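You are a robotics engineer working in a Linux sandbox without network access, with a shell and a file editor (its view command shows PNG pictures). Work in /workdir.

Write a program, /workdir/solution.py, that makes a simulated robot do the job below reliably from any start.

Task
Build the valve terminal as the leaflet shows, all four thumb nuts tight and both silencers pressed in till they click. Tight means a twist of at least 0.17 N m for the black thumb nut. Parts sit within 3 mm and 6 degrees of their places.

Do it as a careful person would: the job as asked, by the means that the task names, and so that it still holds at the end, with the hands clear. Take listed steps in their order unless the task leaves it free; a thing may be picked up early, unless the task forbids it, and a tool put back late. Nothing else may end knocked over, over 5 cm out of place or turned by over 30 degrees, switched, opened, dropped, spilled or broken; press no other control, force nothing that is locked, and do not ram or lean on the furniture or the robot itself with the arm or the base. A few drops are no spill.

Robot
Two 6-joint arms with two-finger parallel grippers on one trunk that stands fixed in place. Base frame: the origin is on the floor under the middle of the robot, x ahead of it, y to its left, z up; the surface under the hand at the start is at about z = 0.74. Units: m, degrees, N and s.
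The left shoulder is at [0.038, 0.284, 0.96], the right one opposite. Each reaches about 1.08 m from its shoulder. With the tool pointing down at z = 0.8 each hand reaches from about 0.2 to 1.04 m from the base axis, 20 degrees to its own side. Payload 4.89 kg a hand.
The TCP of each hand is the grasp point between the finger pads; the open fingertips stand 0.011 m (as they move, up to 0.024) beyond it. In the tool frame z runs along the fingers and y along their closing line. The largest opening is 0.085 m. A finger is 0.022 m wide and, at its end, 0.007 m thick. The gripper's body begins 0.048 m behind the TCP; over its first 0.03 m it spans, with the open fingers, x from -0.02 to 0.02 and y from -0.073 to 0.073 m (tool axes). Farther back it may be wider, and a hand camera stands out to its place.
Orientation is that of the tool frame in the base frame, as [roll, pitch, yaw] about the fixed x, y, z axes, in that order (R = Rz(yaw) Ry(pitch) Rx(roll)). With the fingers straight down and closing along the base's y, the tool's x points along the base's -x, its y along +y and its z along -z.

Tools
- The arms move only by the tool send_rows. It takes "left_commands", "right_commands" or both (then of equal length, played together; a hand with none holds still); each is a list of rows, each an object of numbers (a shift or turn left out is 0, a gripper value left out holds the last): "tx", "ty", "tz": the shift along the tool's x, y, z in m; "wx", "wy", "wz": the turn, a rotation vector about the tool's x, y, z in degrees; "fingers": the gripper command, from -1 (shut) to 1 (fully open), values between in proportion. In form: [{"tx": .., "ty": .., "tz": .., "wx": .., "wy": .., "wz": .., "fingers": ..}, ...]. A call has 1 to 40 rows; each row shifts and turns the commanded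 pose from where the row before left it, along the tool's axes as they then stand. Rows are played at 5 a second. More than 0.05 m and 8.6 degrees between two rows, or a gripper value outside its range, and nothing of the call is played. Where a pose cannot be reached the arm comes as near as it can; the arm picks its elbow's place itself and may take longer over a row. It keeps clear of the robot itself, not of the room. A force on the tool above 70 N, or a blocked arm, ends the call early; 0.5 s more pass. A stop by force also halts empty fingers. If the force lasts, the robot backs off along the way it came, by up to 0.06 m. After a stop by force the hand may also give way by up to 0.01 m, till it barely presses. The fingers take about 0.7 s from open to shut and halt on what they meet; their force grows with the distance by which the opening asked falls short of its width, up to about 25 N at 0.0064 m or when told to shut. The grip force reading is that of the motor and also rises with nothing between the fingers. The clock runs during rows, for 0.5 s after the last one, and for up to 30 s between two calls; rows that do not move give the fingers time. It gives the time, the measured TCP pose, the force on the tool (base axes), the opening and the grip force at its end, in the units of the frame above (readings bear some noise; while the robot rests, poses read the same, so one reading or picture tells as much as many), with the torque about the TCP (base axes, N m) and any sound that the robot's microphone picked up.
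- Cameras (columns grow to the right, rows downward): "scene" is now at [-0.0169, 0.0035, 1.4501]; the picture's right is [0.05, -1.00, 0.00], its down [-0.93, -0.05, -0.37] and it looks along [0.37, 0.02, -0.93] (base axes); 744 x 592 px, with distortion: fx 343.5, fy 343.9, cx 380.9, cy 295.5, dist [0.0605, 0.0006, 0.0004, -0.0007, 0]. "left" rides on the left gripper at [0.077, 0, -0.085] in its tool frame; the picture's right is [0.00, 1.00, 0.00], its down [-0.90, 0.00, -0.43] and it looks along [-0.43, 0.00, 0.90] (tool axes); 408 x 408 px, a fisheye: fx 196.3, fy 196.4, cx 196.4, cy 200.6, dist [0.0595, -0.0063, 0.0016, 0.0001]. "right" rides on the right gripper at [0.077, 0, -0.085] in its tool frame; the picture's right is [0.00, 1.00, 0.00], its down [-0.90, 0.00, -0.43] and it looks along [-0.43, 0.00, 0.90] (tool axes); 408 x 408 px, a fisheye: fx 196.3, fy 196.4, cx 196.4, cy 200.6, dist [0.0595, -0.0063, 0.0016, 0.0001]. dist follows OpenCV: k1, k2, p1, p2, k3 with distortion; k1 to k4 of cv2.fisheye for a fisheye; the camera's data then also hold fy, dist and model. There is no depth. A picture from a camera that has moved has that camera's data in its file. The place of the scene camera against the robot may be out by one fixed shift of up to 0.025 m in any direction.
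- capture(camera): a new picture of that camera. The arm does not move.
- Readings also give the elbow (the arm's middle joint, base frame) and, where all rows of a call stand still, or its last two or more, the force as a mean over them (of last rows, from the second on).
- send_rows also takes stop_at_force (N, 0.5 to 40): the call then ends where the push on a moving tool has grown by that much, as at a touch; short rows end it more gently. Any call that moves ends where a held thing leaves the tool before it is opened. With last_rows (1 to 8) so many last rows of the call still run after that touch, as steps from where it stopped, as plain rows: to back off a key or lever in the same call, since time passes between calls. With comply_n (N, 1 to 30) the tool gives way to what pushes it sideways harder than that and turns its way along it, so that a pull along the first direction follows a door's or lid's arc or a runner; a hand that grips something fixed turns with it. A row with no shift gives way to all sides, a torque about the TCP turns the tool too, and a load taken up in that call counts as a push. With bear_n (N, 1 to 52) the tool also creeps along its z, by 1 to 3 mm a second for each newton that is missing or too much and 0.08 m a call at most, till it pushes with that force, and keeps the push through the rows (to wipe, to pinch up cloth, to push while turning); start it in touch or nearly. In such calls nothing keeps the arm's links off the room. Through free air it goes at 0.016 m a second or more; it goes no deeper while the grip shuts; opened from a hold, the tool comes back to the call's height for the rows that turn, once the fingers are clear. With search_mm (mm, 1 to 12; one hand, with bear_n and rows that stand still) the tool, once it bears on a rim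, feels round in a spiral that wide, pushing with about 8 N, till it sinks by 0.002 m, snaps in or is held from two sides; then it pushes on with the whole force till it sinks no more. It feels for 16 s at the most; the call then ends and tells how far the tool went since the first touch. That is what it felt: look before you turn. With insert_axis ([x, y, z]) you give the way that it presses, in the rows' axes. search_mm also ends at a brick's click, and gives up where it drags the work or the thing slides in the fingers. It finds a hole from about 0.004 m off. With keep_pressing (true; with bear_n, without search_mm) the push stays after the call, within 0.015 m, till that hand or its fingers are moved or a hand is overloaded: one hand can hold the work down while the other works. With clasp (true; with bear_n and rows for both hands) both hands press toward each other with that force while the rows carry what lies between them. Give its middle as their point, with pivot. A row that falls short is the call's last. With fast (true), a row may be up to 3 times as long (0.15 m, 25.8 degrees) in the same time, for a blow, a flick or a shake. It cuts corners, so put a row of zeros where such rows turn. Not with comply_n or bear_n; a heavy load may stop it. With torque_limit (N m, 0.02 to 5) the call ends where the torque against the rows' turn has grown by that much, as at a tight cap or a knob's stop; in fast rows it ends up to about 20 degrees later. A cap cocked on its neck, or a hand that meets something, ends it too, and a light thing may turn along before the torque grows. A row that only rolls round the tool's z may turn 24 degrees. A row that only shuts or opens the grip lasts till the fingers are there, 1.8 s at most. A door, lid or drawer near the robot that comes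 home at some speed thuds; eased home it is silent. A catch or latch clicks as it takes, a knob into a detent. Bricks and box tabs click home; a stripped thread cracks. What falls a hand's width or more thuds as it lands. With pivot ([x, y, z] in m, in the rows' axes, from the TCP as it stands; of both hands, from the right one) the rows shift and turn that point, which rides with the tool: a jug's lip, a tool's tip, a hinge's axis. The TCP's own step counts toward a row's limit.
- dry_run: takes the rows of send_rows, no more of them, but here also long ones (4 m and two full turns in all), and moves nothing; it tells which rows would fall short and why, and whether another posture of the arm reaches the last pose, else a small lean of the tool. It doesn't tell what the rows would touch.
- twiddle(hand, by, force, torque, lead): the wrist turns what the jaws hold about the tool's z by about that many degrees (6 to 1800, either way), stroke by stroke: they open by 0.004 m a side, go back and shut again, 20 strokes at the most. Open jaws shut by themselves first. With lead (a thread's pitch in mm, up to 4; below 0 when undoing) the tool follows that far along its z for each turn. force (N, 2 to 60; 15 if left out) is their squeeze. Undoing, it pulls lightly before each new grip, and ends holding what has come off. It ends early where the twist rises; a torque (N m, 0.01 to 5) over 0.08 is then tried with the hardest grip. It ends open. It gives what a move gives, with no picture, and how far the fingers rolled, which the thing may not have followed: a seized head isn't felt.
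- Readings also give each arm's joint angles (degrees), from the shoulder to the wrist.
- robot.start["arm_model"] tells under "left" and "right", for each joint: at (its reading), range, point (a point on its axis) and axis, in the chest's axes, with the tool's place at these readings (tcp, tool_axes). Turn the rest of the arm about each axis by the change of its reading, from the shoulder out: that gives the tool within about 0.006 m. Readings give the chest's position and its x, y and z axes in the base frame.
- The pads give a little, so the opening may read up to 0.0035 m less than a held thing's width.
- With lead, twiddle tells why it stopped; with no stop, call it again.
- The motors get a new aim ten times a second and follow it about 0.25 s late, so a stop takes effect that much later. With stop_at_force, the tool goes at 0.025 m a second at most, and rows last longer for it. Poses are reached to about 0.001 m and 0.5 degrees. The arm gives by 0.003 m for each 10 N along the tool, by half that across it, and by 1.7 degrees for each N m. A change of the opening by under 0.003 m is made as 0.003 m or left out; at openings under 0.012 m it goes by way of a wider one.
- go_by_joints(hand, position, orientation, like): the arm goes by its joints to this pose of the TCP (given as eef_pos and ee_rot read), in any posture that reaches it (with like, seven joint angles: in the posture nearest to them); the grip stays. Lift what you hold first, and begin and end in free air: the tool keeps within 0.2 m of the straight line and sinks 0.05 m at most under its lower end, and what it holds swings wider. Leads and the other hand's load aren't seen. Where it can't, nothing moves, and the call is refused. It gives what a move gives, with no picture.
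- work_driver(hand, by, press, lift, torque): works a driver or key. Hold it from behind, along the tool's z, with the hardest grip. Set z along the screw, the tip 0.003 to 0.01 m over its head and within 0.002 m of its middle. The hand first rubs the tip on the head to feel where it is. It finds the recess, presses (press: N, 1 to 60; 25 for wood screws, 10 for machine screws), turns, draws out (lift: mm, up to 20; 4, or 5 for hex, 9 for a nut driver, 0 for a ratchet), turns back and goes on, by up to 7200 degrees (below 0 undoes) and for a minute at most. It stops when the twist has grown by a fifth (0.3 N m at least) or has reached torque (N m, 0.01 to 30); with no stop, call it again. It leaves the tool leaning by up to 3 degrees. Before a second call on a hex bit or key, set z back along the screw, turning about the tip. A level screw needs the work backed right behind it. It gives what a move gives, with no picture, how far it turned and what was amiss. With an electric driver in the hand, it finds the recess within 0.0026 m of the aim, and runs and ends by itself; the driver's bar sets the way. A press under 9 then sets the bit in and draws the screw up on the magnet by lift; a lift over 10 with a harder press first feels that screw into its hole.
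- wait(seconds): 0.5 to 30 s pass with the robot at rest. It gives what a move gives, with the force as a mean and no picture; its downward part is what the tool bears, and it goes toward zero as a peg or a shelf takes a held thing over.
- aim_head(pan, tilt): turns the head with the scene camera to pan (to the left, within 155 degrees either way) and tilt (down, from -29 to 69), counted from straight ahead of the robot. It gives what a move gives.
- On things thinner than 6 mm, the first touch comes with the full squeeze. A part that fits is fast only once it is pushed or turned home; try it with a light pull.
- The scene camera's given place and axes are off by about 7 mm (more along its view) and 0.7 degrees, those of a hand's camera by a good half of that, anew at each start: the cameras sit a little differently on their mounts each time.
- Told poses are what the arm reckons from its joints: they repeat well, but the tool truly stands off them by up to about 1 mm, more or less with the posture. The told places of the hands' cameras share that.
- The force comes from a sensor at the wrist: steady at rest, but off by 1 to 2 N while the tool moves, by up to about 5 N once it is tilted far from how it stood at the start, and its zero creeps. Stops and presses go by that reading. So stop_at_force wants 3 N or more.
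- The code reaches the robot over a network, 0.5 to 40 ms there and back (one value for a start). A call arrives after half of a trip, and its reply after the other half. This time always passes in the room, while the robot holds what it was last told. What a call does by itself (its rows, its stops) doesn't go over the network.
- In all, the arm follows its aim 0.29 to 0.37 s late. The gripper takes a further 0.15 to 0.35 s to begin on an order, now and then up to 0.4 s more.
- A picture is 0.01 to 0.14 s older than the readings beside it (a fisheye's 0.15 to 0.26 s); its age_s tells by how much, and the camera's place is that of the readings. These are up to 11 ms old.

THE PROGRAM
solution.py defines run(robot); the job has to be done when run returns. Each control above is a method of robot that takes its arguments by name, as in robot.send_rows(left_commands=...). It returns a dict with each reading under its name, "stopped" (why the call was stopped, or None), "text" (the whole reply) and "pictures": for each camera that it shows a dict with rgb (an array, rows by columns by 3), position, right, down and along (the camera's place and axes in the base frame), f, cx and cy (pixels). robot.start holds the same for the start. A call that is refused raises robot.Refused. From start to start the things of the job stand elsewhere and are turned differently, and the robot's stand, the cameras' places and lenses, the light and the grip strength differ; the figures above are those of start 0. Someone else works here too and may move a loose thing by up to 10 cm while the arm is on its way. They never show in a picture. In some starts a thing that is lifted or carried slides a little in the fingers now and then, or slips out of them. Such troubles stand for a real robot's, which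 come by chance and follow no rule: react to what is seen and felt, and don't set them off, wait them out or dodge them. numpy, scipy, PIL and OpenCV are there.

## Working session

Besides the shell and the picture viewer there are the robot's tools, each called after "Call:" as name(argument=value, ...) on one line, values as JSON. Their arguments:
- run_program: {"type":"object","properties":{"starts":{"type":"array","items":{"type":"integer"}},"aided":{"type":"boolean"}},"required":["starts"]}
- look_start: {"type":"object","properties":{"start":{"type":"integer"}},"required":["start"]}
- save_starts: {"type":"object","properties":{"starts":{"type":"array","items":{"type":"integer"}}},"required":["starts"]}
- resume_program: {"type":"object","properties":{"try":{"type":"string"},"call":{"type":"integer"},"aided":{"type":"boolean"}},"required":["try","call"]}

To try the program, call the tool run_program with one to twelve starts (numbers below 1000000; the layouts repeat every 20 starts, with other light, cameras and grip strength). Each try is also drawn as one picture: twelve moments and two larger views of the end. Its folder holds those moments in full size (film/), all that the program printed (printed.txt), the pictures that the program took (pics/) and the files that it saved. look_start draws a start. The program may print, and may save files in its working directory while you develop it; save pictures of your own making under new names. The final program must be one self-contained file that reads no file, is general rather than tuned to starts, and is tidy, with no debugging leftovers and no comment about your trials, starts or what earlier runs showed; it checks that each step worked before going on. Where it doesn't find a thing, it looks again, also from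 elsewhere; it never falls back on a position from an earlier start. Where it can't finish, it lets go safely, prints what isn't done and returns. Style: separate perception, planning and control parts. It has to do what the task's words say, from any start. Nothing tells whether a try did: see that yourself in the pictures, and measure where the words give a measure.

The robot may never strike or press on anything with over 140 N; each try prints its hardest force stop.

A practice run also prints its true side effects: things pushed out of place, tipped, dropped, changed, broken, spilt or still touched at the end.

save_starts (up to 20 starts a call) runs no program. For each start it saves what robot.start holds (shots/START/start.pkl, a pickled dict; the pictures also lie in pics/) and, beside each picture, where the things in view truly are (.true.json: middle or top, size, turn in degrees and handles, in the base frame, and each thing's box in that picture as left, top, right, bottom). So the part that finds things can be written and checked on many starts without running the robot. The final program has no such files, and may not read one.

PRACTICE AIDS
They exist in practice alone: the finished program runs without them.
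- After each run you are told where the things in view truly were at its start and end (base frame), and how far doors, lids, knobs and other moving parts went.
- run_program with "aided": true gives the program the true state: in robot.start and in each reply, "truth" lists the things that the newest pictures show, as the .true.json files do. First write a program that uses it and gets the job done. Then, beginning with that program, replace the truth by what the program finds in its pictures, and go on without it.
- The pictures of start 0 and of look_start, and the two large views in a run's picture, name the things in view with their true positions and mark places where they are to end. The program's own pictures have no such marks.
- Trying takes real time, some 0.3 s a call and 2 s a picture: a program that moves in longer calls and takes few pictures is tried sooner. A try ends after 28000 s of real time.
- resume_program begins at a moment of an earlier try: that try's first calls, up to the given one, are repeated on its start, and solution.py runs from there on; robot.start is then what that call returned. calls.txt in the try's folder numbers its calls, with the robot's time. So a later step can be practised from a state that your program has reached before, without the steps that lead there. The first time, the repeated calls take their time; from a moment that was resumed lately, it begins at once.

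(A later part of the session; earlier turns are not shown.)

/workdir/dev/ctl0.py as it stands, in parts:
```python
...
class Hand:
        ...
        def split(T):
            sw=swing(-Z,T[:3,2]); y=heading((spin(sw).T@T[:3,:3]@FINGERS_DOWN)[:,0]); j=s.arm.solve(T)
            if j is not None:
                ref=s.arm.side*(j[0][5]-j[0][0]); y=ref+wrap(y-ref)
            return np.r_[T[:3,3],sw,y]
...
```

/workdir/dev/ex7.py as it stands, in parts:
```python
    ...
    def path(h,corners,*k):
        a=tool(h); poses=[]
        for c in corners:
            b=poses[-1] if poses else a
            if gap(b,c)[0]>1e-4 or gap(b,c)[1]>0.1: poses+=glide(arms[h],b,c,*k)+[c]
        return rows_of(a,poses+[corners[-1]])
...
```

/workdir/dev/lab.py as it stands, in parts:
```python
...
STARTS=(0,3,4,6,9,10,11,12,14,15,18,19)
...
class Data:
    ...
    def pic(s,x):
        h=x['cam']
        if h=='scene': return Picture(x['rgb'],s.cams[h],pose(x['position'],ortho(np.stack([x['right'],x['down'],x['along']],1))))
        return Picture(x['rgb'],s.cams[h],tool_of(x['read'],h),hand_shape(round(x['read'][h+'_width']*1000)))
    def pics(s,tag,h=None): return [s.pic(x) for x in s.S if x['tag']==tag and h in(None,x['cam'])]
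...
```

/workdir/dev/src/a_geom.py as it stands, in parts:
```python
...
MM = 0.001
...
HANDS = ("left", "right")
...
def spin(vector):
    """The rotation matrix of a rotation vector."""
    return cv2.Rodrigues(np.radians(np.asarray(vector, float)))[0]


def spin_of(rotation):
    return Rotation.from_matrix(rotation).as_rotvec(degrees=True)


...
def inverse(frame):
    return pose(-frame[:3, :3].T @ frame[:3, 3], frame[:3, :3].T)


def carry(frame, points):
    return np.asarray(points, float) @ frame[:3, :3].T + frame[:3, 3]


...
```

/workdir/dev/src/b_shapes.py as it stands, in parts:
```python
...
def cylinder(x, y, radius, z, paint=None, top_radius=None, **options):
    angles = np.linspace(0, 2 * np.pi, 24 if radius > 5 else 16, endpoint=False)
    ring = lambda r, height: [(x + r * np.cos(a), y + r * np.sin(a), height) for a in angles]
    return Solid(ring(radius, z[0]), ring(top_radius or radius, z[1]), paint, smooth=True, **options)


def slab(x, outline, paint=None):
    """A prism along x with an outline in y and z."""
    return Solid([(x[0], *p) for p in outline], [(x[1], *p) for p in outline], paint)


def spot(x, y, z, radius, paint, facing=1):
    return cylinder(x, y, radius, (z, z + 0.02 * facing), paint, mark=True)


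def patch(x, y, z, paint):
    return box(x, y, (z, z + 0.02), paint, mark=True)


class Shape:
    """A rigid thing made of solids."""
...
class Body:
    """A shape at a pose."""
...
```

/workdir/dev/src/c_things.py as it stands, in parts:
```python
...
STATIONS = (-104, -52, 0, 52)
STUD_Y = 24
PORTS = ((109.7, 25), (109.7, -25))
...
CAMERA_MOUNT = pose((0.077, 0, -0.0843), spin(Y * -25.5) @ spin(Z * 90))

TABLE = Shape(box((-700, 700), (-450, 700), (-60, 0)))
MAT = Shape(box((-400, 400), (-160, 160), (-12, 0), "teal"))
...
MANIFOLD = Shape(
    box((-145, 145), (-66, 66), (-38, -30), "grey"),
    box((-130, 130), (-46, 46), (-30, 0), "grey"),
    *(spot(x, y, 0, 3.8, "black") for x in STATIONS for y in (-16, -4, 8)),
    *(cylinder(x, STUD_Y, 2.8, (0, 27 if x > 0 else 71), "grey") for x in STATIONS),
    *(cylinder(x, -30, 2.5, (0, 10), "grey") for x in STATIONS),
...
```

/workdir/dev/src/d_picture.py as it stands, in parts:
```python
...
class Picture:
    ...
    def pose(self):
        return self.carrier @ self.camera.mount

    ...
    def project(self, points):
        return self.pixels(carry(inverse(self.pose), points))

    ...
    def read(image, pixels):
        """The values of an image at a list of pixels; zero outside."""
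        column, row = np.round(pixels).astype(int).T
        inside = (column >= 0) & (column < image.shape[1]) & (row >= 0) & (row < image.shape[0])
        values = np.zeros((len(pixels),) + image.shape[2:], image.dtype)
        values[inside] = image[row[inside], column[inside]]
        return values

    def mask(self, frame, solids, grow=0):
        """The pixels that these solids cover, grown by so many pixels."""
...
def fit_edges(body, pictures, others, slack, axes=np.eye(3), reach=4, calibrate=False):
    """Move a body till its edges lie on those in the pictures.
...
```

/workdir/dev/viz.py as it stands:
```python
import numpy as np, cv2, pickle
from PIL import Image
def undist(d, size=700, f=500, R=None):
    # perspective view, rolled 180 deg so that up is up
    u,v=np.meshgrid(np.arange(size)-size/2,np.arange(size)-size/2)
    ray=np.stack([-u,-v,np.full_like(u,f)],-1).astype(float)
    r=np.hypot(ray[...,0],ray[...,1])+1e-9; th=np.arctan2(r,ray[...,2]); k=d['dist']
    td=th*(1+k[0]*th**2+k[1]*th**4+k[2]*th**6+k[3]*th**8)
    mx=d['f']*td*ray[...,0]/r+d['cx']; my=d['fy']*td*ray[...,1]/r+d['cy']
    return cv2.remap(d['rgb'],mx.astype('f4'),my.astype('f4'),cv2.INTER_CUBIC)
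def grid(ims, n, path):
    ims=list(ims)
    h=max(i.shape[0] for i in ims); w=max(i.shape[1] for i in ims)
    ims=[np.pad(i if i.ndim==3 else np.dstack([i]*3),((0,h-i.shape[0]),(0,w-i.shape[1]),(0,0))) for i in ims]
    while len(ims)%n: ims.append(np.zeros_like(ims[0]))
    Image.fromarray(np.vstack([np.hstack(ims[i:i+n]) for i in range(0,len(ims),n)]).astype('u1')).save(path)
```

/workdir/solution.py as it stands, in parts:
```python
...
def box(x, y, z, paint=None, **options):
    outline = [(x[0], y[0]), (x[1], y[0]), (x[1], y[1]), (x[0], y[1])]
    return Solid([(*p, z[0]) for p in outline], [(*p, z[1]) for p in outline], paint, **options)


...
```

View /workdir/tmp/a.png

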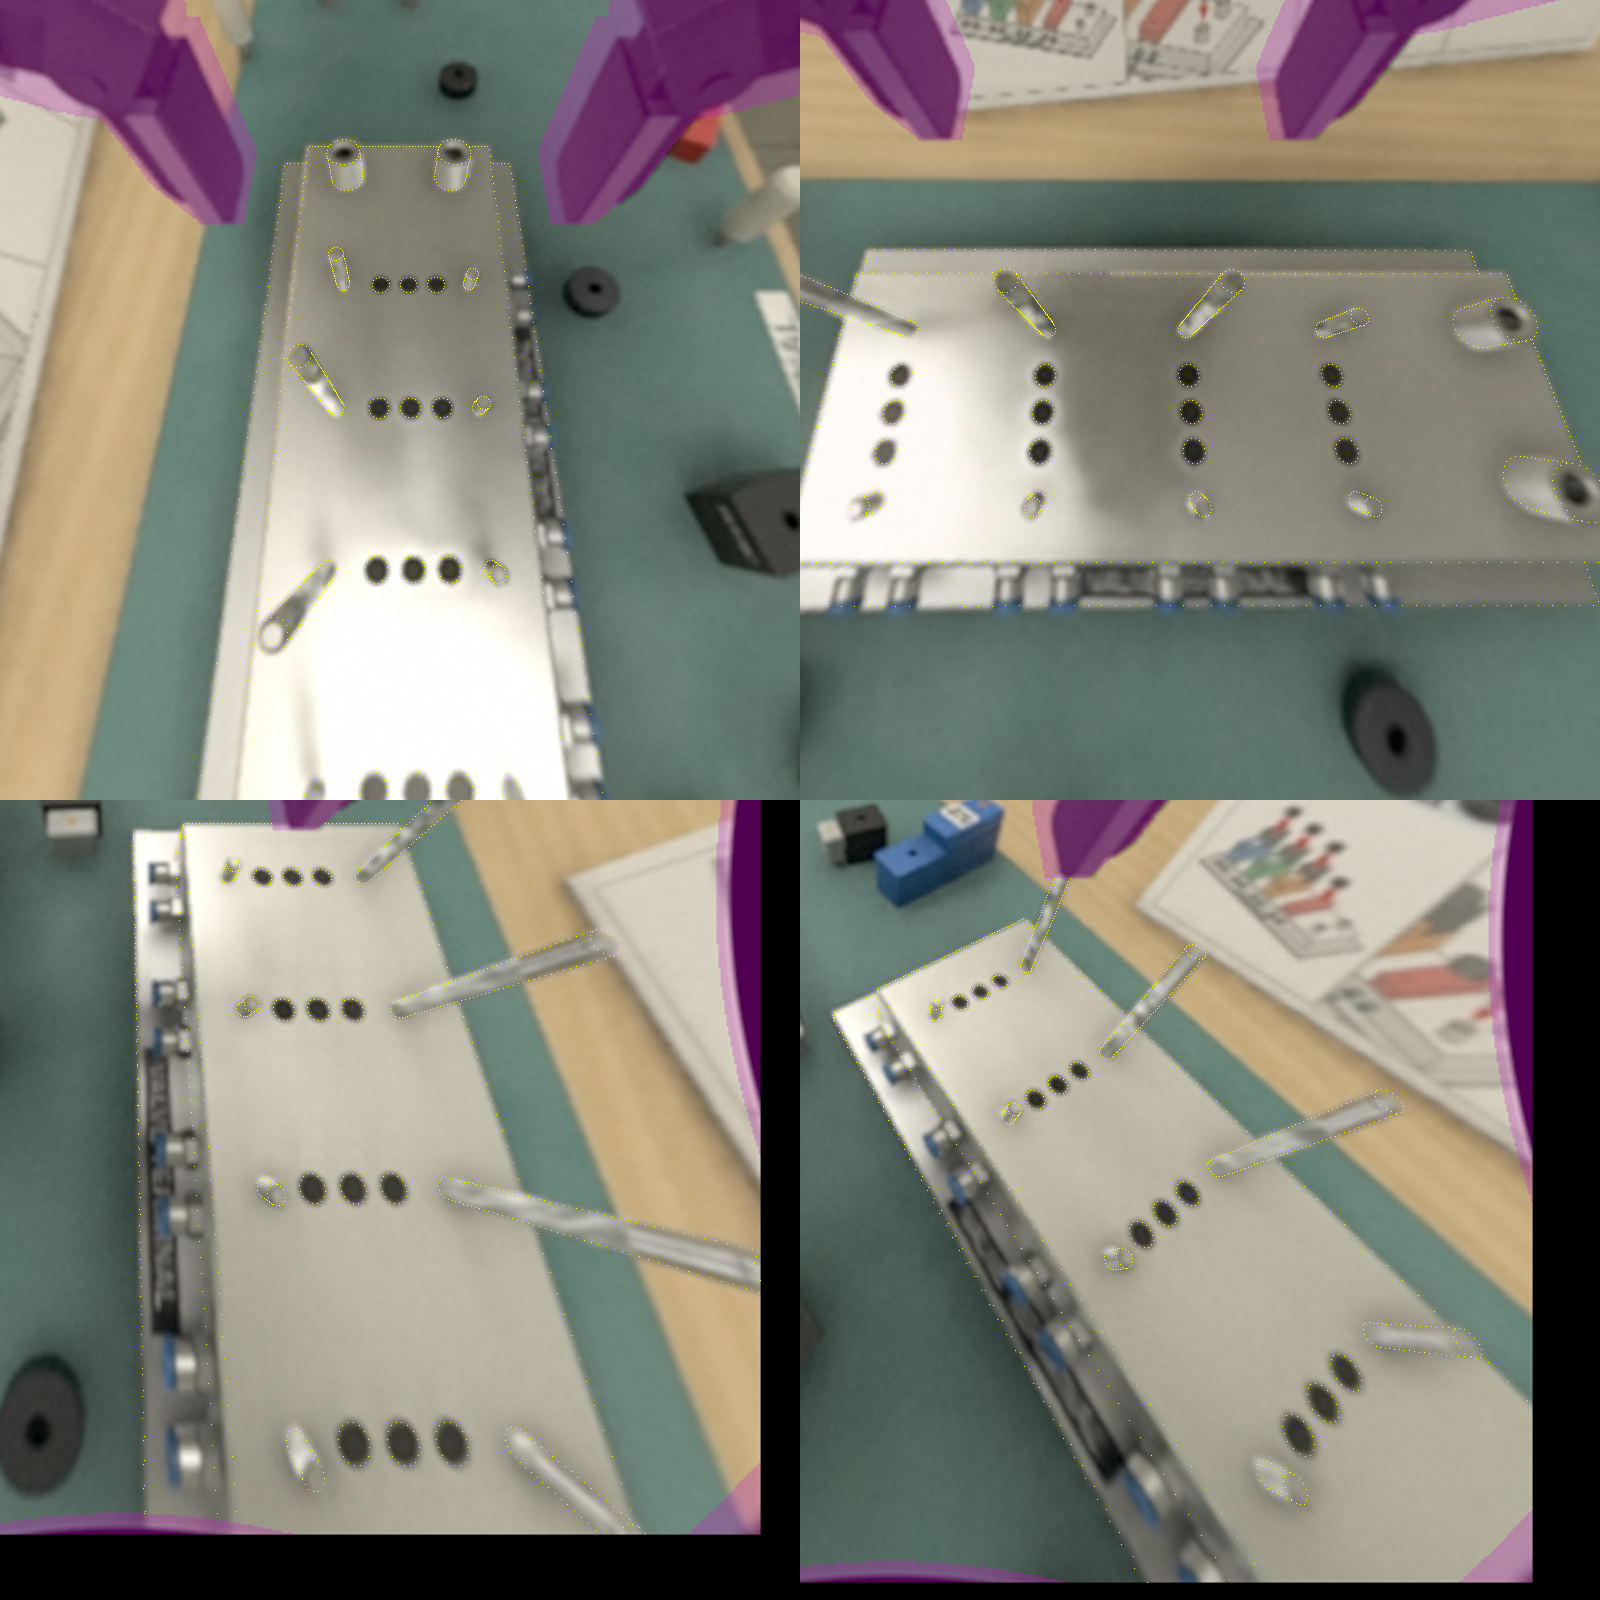

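```bash
cd /workdir/dev; cat > u1.py <<'EOF'
exec(open('lab.py').read())
for n in STARTS:
    if os.path.exists(f'../tmp/cal{n}.pkl'): os.remove(f'../tmp/cal{n}.pkl')
    d=Data(n); out={}
    for h in HANDS:
        P=d.pics('man',h); best=None
        for r in (5,9,14):
            d.cams[h].mount=CAMERA_MOUNT; b=Body(MANIFOLD,d.M.copy())
            for rr in (r,r,3): sh=fit_edges(b,P,[],[.01,.01,.00002,.1,.1,3],reach=rr,calibrate=True)
            if best is None or sh>best[0]: best=(sh,b,d.cams[h].mount)
            if sh>0.55: break
        sh,b,d.cams[h].mount=best
        m=inverse(CAMERA_MOUNT)@d.cams[h].mount; e=inverse(d.M)@b.pose
        print(n,h,len(P),round(sh,2),'mount',m[:3,3]*1e3,spin_of(m[:3,:3]),'M',e[:3,3]*1e3,spin_of(e[:3,:3]))
        out[h]=d.cams[h].mount; out['M']=b.pose
    pickle.dump(out,open(f'../tmp/cal{n}.pkl','wb'))
EOF
python u1.py | cut -c1-130
cat > u2.py <<'EOF'
exec(open('lab.py').read())
# top and oblique close views of fixtures on the mat
ims=[]
for n in (3,11):
    d=Data(n); P=d.pics('sweep')
    for p in (P[0],P[7],P[8],P[9]):
        u,v=np.meshgrid(np.arange(-450,450),np.arange(230,-230,-1)); q=p.project(carry(d.B,np.stack([u,v,0*u],-1)*MM)).astype('f4')
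        ims.append(cv2.remap(p.rgb,q,None,cv2.INTER_CUBIC).clip(0,255))
for im in ims:
    for k in range(50,900,50): im[:6,k]=(255,0,0); im[-6:,k]=(255,0,0)
    for k in range(30,460,50): im[k,:6]=(255,0,0)
grid([ims[i] for i in (0,1,3,4,5,7)],2,'../tmp/a.png')
EOF
python u2.py
```

```text
0 left 4 0.57 mount [-0.677 -1.288  1.901] [-0.248 -0.019 -0.224] M [0.16  0.055 0.003] [ 0.035 -0.13  -0.088]
0 right 4 0.63 mount [ 4.788  3.895 -8.394] [ 0.118  0.264 -0.058] M [ 0.913  0.009 -0.   ] [ 0.115 -0.336 -0.161]
3 left 4 0.61 mount [1.313 4.752 3.59 ] [ 0.146 -0.266  0.231] M [ 0.084  0.556 -0.001] [ 0.16  -0.173 -0.246]
3 right 4 0.62 mount [-3.325 -0.857  3.337] [-0.057  0.248  0.221] M [ 0.085  0.076 -0.   ] [ 0.072 -0.176 -0.264]
4 left 4 0.61 mount [1.178 0.57  3.613] [0.388 0.05  0.142] M [-0.335 -0.226 -0.005] [-0.044 -0.138 -0.188]
4 right 4 0.63 mount [-1.804  3.703  3.475] [-0.08  -0.004 -0.245] M [ 0.31   0.075 -0.002] [-0.102 -0.234 -0.511]
6 left 4 0.67 mount [-2.772  1.648 -2.213] [-0.128  0.38  -0.089] M [-0.016  0.491 -0.002] [ 0.062 -0.278 -0.542]
6 right 4 0.65 mount [ 2.61   0.536 -3.883] [0.2   0.531 0.209] M [-0.46   0.451  0.001] [-0.122 -0.128 -0.475]
9 left 4 0.63 mount [0.086 2.59  2.347] [0.271 0.444 0.317] M [-0.128 -0.054 -0.002] [-0.049 -0.785 -0.17 ]
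9 right 4 0.68 mount [-3.939  2.863 -2.618] [-0.197 -0.167 -0.295] M [ 0.204 -0.389 -0.   ] [-0.045 -0.634 -0.24 ]
10 left 4 0.67 mount [0.777 0.465 2.806] [-0.326  0.094  0.169] M [ 0.46   0.13  -0.001] [-0.003 -0.236  0.271]
10 right 4 0.66 mount [1.625 0.536 9.49 ] [-0.161  0.212 -0.05 ] M [-0.175  0.281 -0.001] [ 0.016 -0.182  0.254]
11 left 4 0.63 mount [-0.845  3.924  8.459] [-0.515  0.128  0.085] M [ 0.515 -0.709  0.001] [-0.199 -0.37   0.446]
11 right 4 0.63 mount [-3.438 -0.335  2.147] [ 0.496  0.088 -0.079] M [-0.106 -0.111  0.002] [-0.004 -0.223  0.163]
12 left 4 0.55 mount [-2.982 -2.307 10.753] [-0.242  0.068 -0.23 ] M [ 0.288  0.794 -0.003] [ 0.269 -0.13   0.103]
12 right 2 0.6 mount [ 4.76  -2.082 -9.615] [-0.244  0.273  0.117] M [ 0.486  0.421 -0.   ] [-0.056 -0.078  0.023]
14 left 4 0.64 mount [-0.089 -4.619  5.398] [-0.193 -0.162 -0.311] M [ 0.355 -0.501 -0.002] [-0.036 -0.183 -0.425]
14 right 4 0.69 mount [-1.697  5.436 -9.737] [-0.245 -0.209  0.553] M [-0.46   0.299 -0.001] [ 0.031 -0.232 -0.981]
15 left 4 0.64 mount [-2.468  5.092 -0.306] [ 0.25  -0.29  -0.209] M [ 0.045  0.076 -0.004] [ 0.023 -0.24  -0.06 ]
15 right 4 0.64 mount [ 2.938  1.124 -1.435] [ 0.352 -0.169  0.101] M [-0.201 -0.165 -0.002] [ 0.092 -0.207 -0.07 ]
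18 left 4 0.63 mount [ 6.32   5.597 -4.041] [0.279 0.224 0.426] M [-0.047 -0.629  0.   ] [-0.052 -0.273 -0.378]
18 right 4 0.56 mount [  1.994   3.336 -10.087] [-0.107 -0.057 -0.427] M [-0.183 -0.166 -0.   ] [-0.084 -0.242 -0.398]
19 left 4 0.67 mount [ 1.488  2.7   -2.4  ] [ 0.499  0.503 -0.596] M [ 0.231  0.731 -0.002] [ 0.217 -0.185  0.618]
19 right 4 0.65 mount [ 2.815 -2.951  2.608] [-0.078  0.142  0.088] M [0.264 0.032 0.003] [ 0.146 -0.139 -0.264]
```

View /workdir/tmp/a.png

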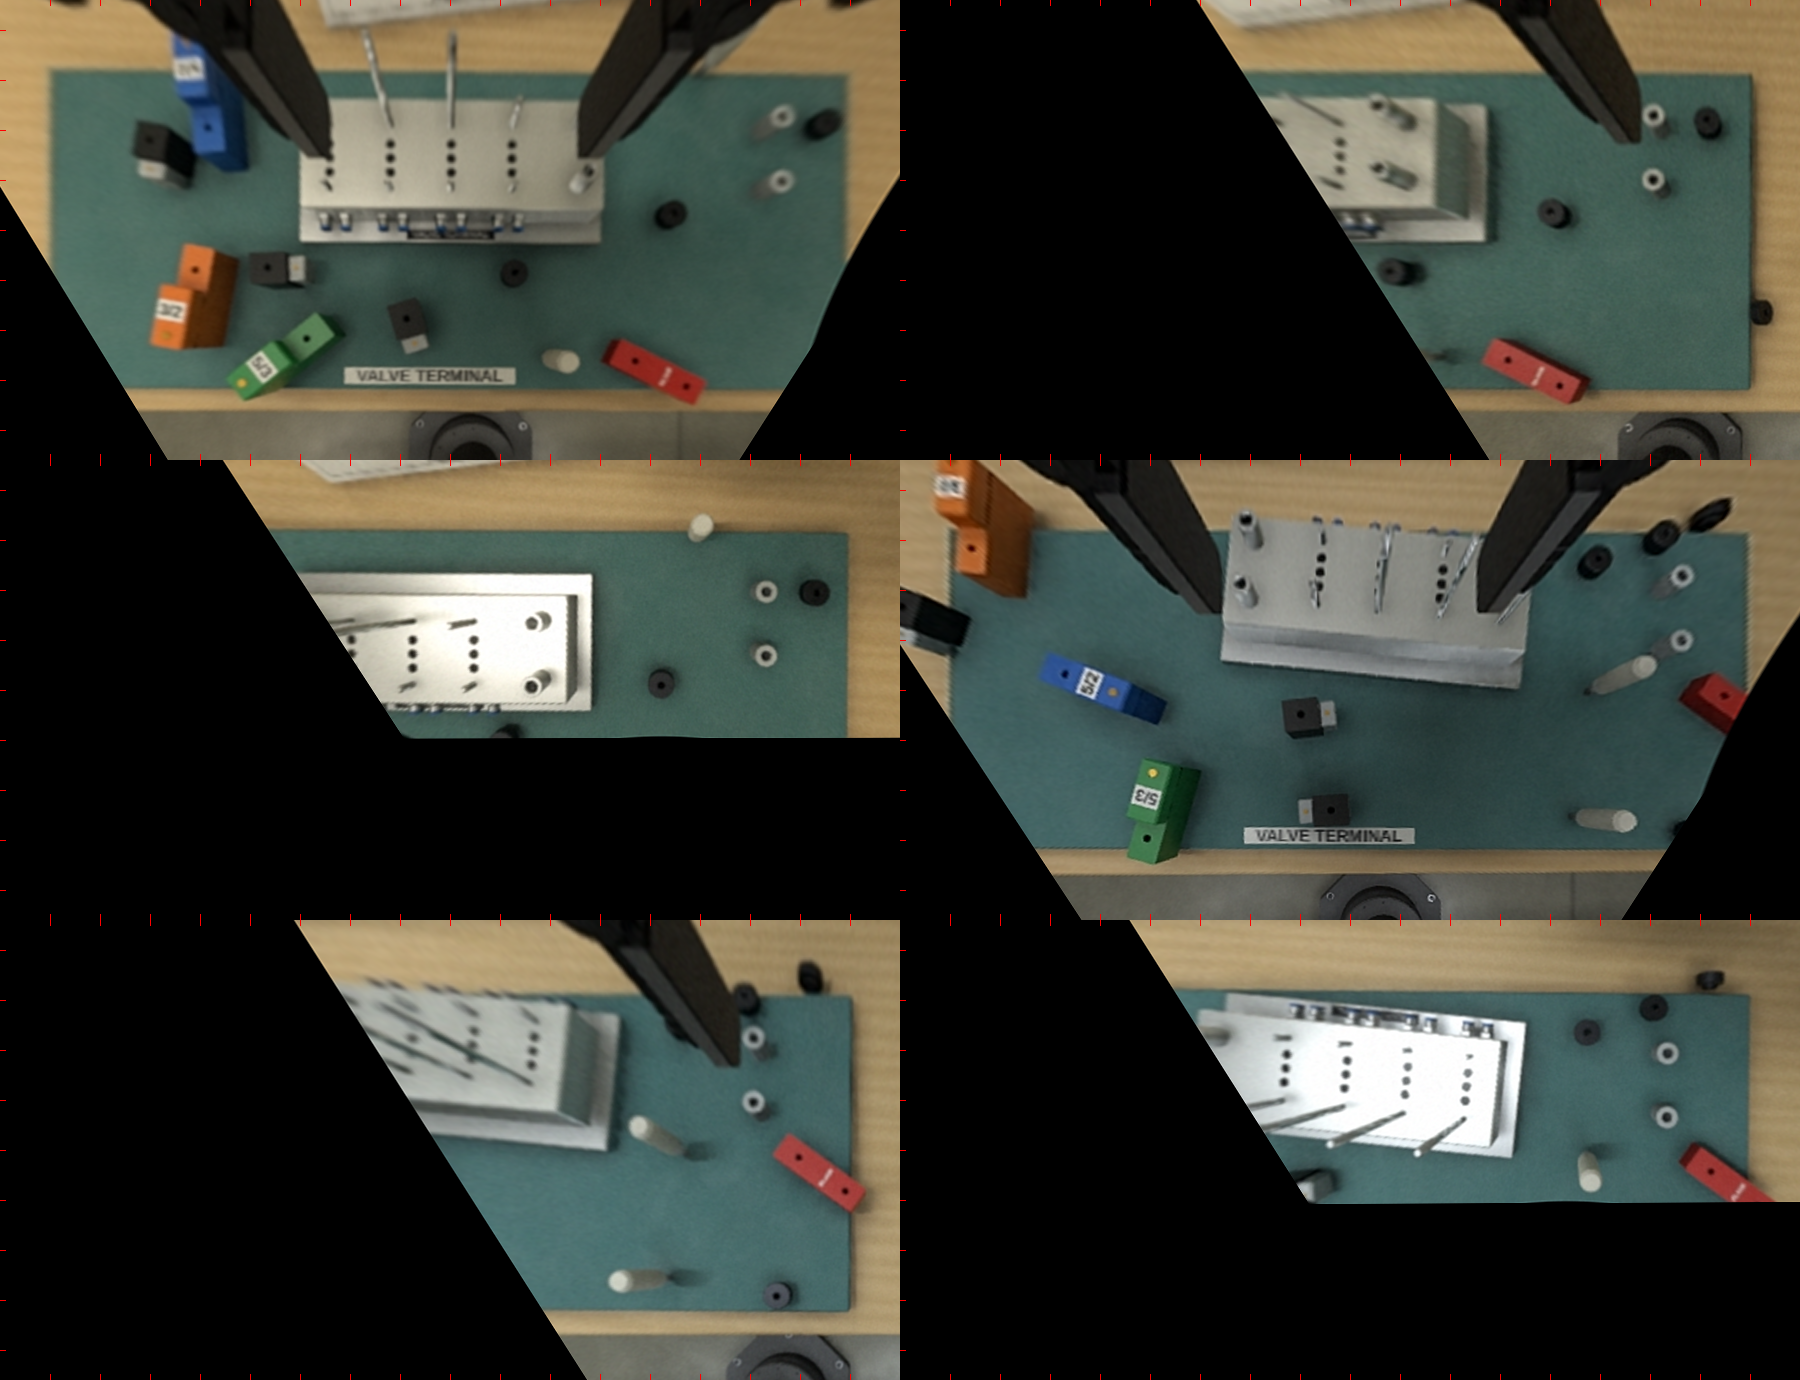

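```bash
cd /workdir/dev; python - <<'EOF'
s=open('src/c_things.py').read()
i=s.index('TABLE = Shape')
s=s[:i]+'''TABLE = Shape(box((-800, 800), (-190, 700), (-70, -12)))
MAT = Shape(box((-400, 400), (-160, 160), (-12, 0), "teal"),
            box((-106, 66), (-155, -137), (0, 0.02), "print", mark=True, sharp=False),
            *(cylinder(310, y, 10.5, (0, 18), "print", sharp=False) for y in (40, 100)))
LEAFLET = Shape(slab((-210, 210), [(-96, 0), (96, 0), (39, 265)], "print"))
MANIFOLD = Shape(
    box((-145, 145), (-66, 66), (-38, -30), "grey"),
    box((-130, 130), (-46, 46), (-30, 0), "grey"),
    *(spot(x, y, 0, 3.8, "black") for x in STATIONS for y in (-16, -4, 8)),
    box((-122, 70), (-64, -46), (-30, -9), "print", sharp=False),
    *(cylinder(x, STUD_Y, 2.8, (0, 27 if x > 0 else 71), "grey") for x in STATIONS),
    *(cylinder(x, -30, 2.5, (0, 10), "grey") for x in STATIONS),
    *(solid for x, y in PORTS for solid in (cylinder(x, y, 7.5, (0, 18), "grey"), spot(x, y, 18, 4.2, "black"))))


def valve_shape(paint):
    return Shape(box((-13, 13), (-45, 45), (0, 30), paint), spot(0, STUD_Y, 30, 3.2, "black"),
                 box((-12, 12), (-44, 8), (30, 44), paint), patch((-11, 11), (-21.5, -5.5), 44, "grey"),
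                 spot(0, -34.4, 44, 3.5, "yellow"))


PLATE = Shape(box((-13, 13), (-45, 45), (0, 16), "red"),
              *(spot(0, y, z, 3.2, "black", facing) for y in (STUD_Y, -30) for z, facing in ((16, 1), (0, -1))))
COIL = Shape(box((-14, 14), (-16, 16), (0, 30), "black"), spot(0, 0, 30, 3.2, "black"),
             box((-11, 11), (16, 30), (5, 25), "grey"), spot(0, 23, 25, 2.5, "yellow"))
NUT = Shape(cylinder(0, 0, 7, (0, 5), "black"), cylinder(0, 0, 12.5, (5, 15), "black"), spot(0, 0, 15, 3.2, "black"))
SILENCER = Shape(cylinder(0, 0, 4, (0, 16), "cream"), cylinder(0, 0, 9, (16, 52), "cream"),
                 cylinder(0, 0, 9, (52, 55), "cream", top_radius=7))
'''
open('src/c_things.py','w').write(s)
EOF
cat >> lab.py <<'EOF'
def shape_of(name):
    return valve_shape(name.split()[0]) if 'valve' in name else PLATE if 'plate' in name else COIL if 'coil' in name else NUT if 'nut' in name else SILENCER
def true_body(t):
    sh=shape_of(t['name']); R=spin(Z*t['yaw']); return Body(sh,pose(np.array(t['centre'])-R@sh.middle,R))
EOF
cat > u3.py <<'EOF'
exec(open('lab.py').read())
import collections
C=collections.defaultdict(list); rng=np.random.default_rng(0); teal={}
for n in STARTS:
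    d=Data(n); M=Body(MANIFOLD,d.Mfit); c=pickle.load(open(f'../tmp/cal{n}.pkl','rb')); c['teal']={}
    for h in HANDS:
        v=[]
        for p in d.pics('man',h):
            m=p.mask(d.B,MAT.hull[:1],-4)&p.clear&~p.mask(M.pose,MANIFOLD.hull,4); v.append(p.rgb[m])
        c['teal'][h]=d.cams[h].teal=np.median(np.vstack(v),0)
    print(n,c['teal']); pickle.dump(c,open(f'../tmp/cal{n}.pkl','wb'))
    for x in d.S:
        if x['tag'][:4] not in('look','hove','man'): continue
        p=d.pic(x); T=[t for t in x['truth'] if t['name'] in [q['name'] for q in d.parts]]; bodies=[true_body(t) for t in T]
        def add(name,m,k=150):
            v=p.rgb[m&p.clear]
            if len(v): C[name].append(np.c_[v[rng.integers(len(v),size=min(k,len(v)))]/p.camera.teal,np.full(min(k,len(v)),n)])
        allp=np.zeros_like(p.clear)
        for t,b in zip(T,bodies): allp|=p.mask(b.pose,b.shape.hull,3) if t['tilt']==0 else p.mask(pose(t['centre']),[box((-50,50),(-50,50),(-30,30))])
        mm=p.mask(M.pose,MANIFOLD.hull,4)
        add('teal',p.mask(d.B,MAT.hull[:1],-4)&~allp&~mm&~p.mask(d.B,MAT.solids[1:],4),600)
        add('wood',p.mask(d.B,[box((-520,480),(-160,200),(-13,-12))])&~p.mask(d.B,MAT.hull[:1],4)&~allp&~mm&~(p.mask(d.L,LEAFLET.hull,4) if d.L is not None else False),300)
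        if x['tag']=='man': add('manifold',p.mask(M.pose,MANIFOLD.hull[1:2],-3)&~allp&~p.mask(M.pose,[s for s in MANIFOLD.solids if s.paint!='grey'],3),400); continue
        if np.linalg.norm(carry(d.B,(0.31,0.07,0))-p.eye)<0.25: add('holder',p.mask(d.B,MAT.hull[1:],-3)&~allp)
        for t,b in zip(T,bodies):
            if t['tilt'] or np.linalg.norm(b.middle-p.eye)>0.22: continue
            oth=mm.copy()
            for o in bodies:
                if o is not b: oth|=p.mask(o.pose,o.shape.hull,3)
            for s in b.shape.solids:
                if s.mark and s.paint=='black': continue
                m=p.mask(b.pose,[s],-1 if s.paint=='yellow' else -3)&~oth
                if not s.mark: m&=~p.mask(b.pose,[o for o in b.shape.solids if o.paint!=s.paint],3)
                add(s.paint+('' if s.paint not in('grey','black','yellow') else t['name'][-4:]),m)
pickle.dump({k:np.vstack(v) for k,v in C.items()},open('../tmp/col.pkl','wb'))
EOF
python u3.py; cat > u4.py <<'EOF'
import pickle,numpy as np,cv2
np.set_printoptions(precision=2,suppress=True,linewidth=200)
C=pickle.load(open('../tmp/col.pkl','rb')); T=np.array([0.58,0.9,0.87])
im=np.full((700,1500,3),255,'u1'); col=dict(teal=(0,140,140),wood=(200,160,90),manifold=(160,160,255),holder=(255,0,255),blue=(0,0,255),green=(0,200,0),orange=(255,120,0),red=(255,0,0),cream=(120,90,0),blackcoil=(0,0,0),greycoil=(130,130,130),greyalve=(200,200,200),yellowalve=(220,220,0),yellowcoil=(160,200,0)); col['black nut']=(70,0,70)
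for k,v in C.items():
    L=np.log(v[:,:3].clip(0,None)*T+0.05); f=np.c_[L[:,0]-L[:,1],L[:,2]-L[:,1],np.log((v[:,:3]*T).mean(1)+0.05)]
    print(k.ljust(11),len(v),*[np.percentile(f[:,i],[1,10,50,90,99]) for i in range(3)])
    for a,b,c in f[np.random.permutation(len(f))[:2500]]:
        cv2.circle(im,(int(300+a*250),int(330-b*250)),1,col[k],-1); cv2.circle(im,(int(1050+a*250),int(250-c*200)),1,col[k],-1)
cv2.imwrite('../tmp/a.png',im[:,:,::-1])
EOF
python u4.py
```

```text
/workdir/dev/u3.py:22: DeprecationWarning: Bitwise inversion '~' on bool is deprecated and will be removed in Python 3.16. This returns the bitwise inversion of the underlying int object and is usually not what you expect from negating a bool. Use the 'not' operator for boolean negation or ~int(x) if you really want the bitwise inversion of the underlying int.
  add('wood',p.mask(d.B,[box((-520,480),(-160,200),(-13,-12))])&~p.mask(d.B,MAT.hull[:1],4)&~allp&~mm&~(p.mask(d.L,LEAFLET.hull,4) if d.L is not None else False),300)
bash:  3026 Killed                     python u3.py
Traceback (most recent call last):
  File "/workdir/dev/u4.py", line 3, in <module>
    C=pickle.load(open('../tmp/col.pkl','rb')); T=np.array([0.58,0.9,0.87])
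                  ~~~~^^^^^^^^^^^^^^^^^^^^^^^
FileNotFoundError: [Errno 2] No such file or directory: '../tmp/col.pkl'
```

View /workdir/tmp/a.png

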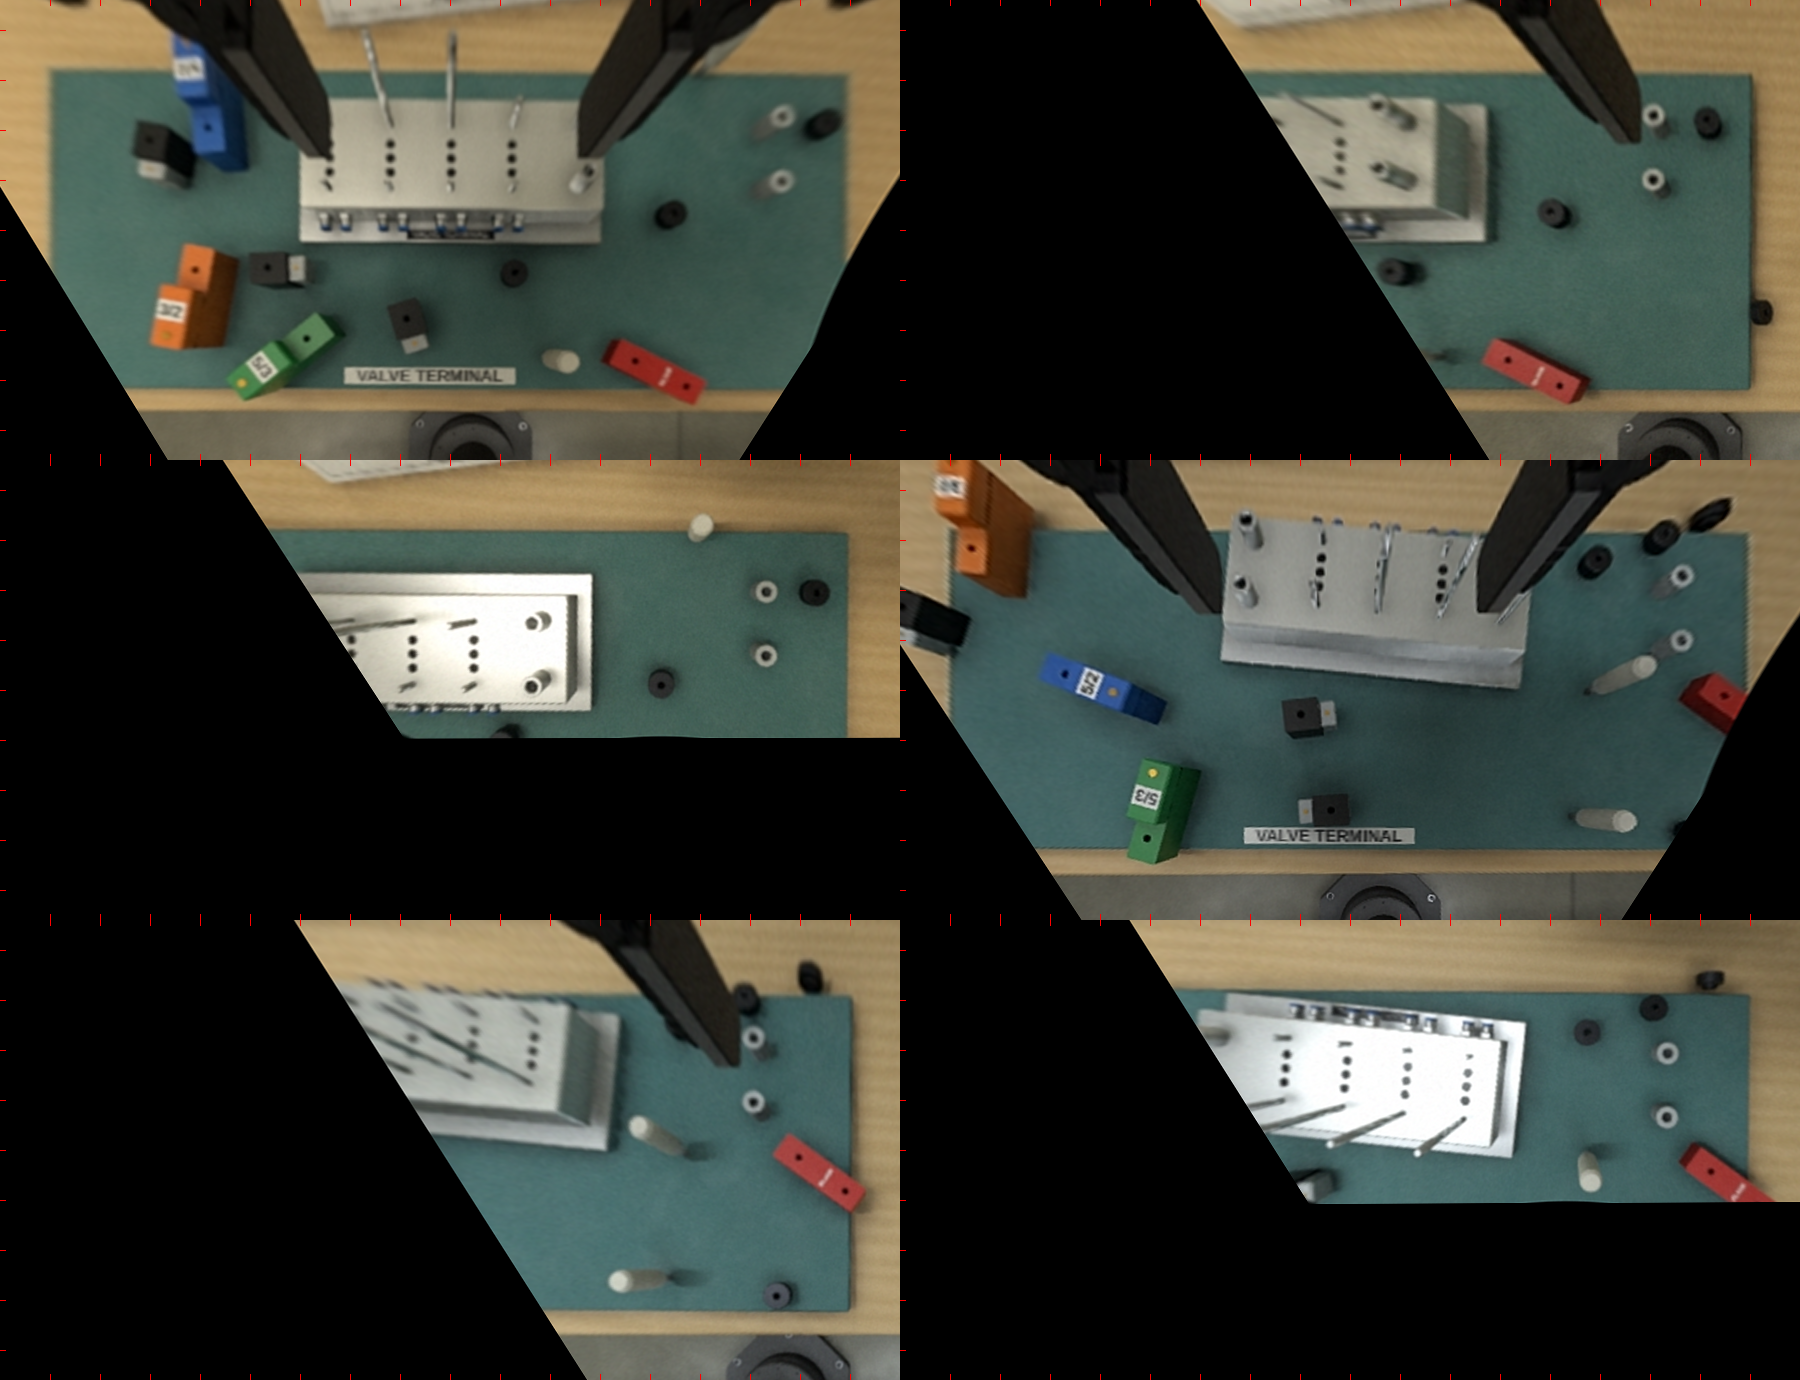

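```bash
cd /workdir/dev; sed -i 's/if d.L is not None else False/if d.L is not None else np.False_/' u3.py; python u3.py && python u4.py && cp ../tmp/a.png ../tmp/col.png
```

```text
0 {'left': array([67.558, 99.191, 90.193], dtype=float32), 'right': array([ 70.307, 103.224,  94.727], dtype=float32)}
3 {'left': array([59.635, 81.824, 71.99 ], dtype=float32), 'right': array([68.89 , 93.156, 83.137], dtype=float32)}
4 {'left': array([62.256, 95.397, 91.811], dtype=float32), 'right': array([ 69.715, 112.531, 112.267], dtype=float32)}
6 {'left': array([58.592, 85.001, 81.491], dtype=float32), 'right': array([69.024, 98.827, 94.536], dtype=float32)}
9 {'left': array([55.143, 79.884, 72.534], dtype=float32), 'right': array([54.485, 78.681, 70.312], dtype=float32)}
10 {'left': array([57.975, 79.077, 70.192], dtype=float32), 'right': array([73.228, 99.082, 90.502], dtype=float32)}
11 {'left': array([58.818, 84.991, 83.711], dtype=float32), 'right': array([ 70.513, 103.769, 102.849], dtype=float32)}
12 {'left': array([49.781, 73.36 , 73.265], dtype=float32), 'right': array([65.654, 97.607, 99.673], dtype=float32)}
14 {'left': array([59.3  , 84.534, 82.187], dtype=float32), 'right': array([ 71.714, 104.039, 102.749], dtype=float32)}
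15 {'left': array([ 75.269, 110.251, 104.933], dtype=float32), 'right': array([ 69.265, 101.589,  96.332], dtype=float32)}
18 {'left': array([56.317, 83.13 , 83.508], dtype=float32), 'right': array([61.814, 93.667, 95.534], dtype=float32)}
19 {'left': array([ 74.141, 109.409, 104.502], dtype=float32), 'right': array([64.864, 95.606, 92.647], dtype=float32)}
teal        315600 [-0.49 -0.46 -0.42 -0.38  0.06] [-0.29 -0.05 -0.03 -0.01  0.01] [-0.83 -0.47 -0.19 -0.02  0.21]
wood        152067 [-0.41  0.04  0.07  0.1   0.12] [-0.38 -0.35 -0.32 -0.28 -0.03] [-0.64 -0.05  0.28  0.49  0.6 ]
manifold    37600 [-0.14 -0.11 -0.08 -0.05 -0.01] [-0.1  -0.08 -0.04  0.01  0.08] [-0.17  0.06  0.46  0.85  1.03]
green       27300 [-1.44 -1.17 -0.84 -0.64 -0.47] [-0.84 -0.68 -0.55 -0.42 -0.29] [-1.34 -1.   -0.41 -0.07  0.15]
greyalve    26615 [-0.17 -0.11 -0.08 -0.06 -0.03] [-0.2  -0.08 -0.04 -0.01  0.02] [-1.16 -0.35  0.36  0.71  0.89]
yellowalve  13957 [-0.66 -0.16  0.13  0.26  0.48] [-1.27 -1.01 -0.83 -0.37  0.27] [-0.73 -0.4  -0.03  0.37  0.8 ]
blackcoil   33794 [-0.5  -0.33 -0.1  -0.05  0.06] [-0.31 -0.14 -0.05  0.    0.05] [-2.84 -1.93 -1.15 -0.72 -0.48]
greycoil    28312 [-0.24 -0.19 -0.12 -0.08 -0.02] [-0.18 -0.08 -0.03 -0.    0.01] [-0.8  -0.52  0.07  0.43  0.63]
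yellowcoil  7635 [-0.11 -0.08  0.03  0.13  0.17] [-1.03 -0.68 -0.31 -0.06 -0.01] [-0.51 -0.16  0.12  0.38  0.57]
black nut   84649 [-0.61 -0.3  -0.13 -0.08  0.  ] [-0.16 -0.04  0.04  0.08  0.15] [nan nan nan nan nan]
cream       57749 [-0.29 -0.15 -0.08 -0.05 -0.01] [-0.21 -0.14 -0.09 -0.06 -0.04] [-0.94 -0.4   0.1   0.52  0.63]
holder      19650 [-0.38 -0.21 -0.13 -0.1  -0.08] [-0.13 -0.07 -0.02 -0.    0.02] [-1.87 -0.99 -0.17  0.42  0.56]
red         14422 [0.14 0.5  0.9  1.08 1.17] [-0.3  -0.16 -0.09 -0.02  0.01] [-1.45 -1.06 -0.29  0.06  0.41]
blue        16279 [-1.22 -0.99 -0.63 -0.44 -0.3 ] [0.33 0.43 0.52 0.58 0.7 ] [-1.21 -0.89 -0.28  0.04  0.22]
orange      17693 [0.3  0.44 0.52 0.6  0.76] [-1.79 -1.12 -0.76 -0.5  -0.34] [-1.1  -0.75 -0.12  0.23  0.38]/workdir/dev/u4.py:6: RuntimeWarning: invalid value encountered in log
  L=np.log(v[:,:3].clip(0,None)*T+0.05); f=np.c_[L[:,0]-L[:,1],L[:,2]-L[:,1],np.log((v[:,:3]*T).mean(1)+0.05)]
```

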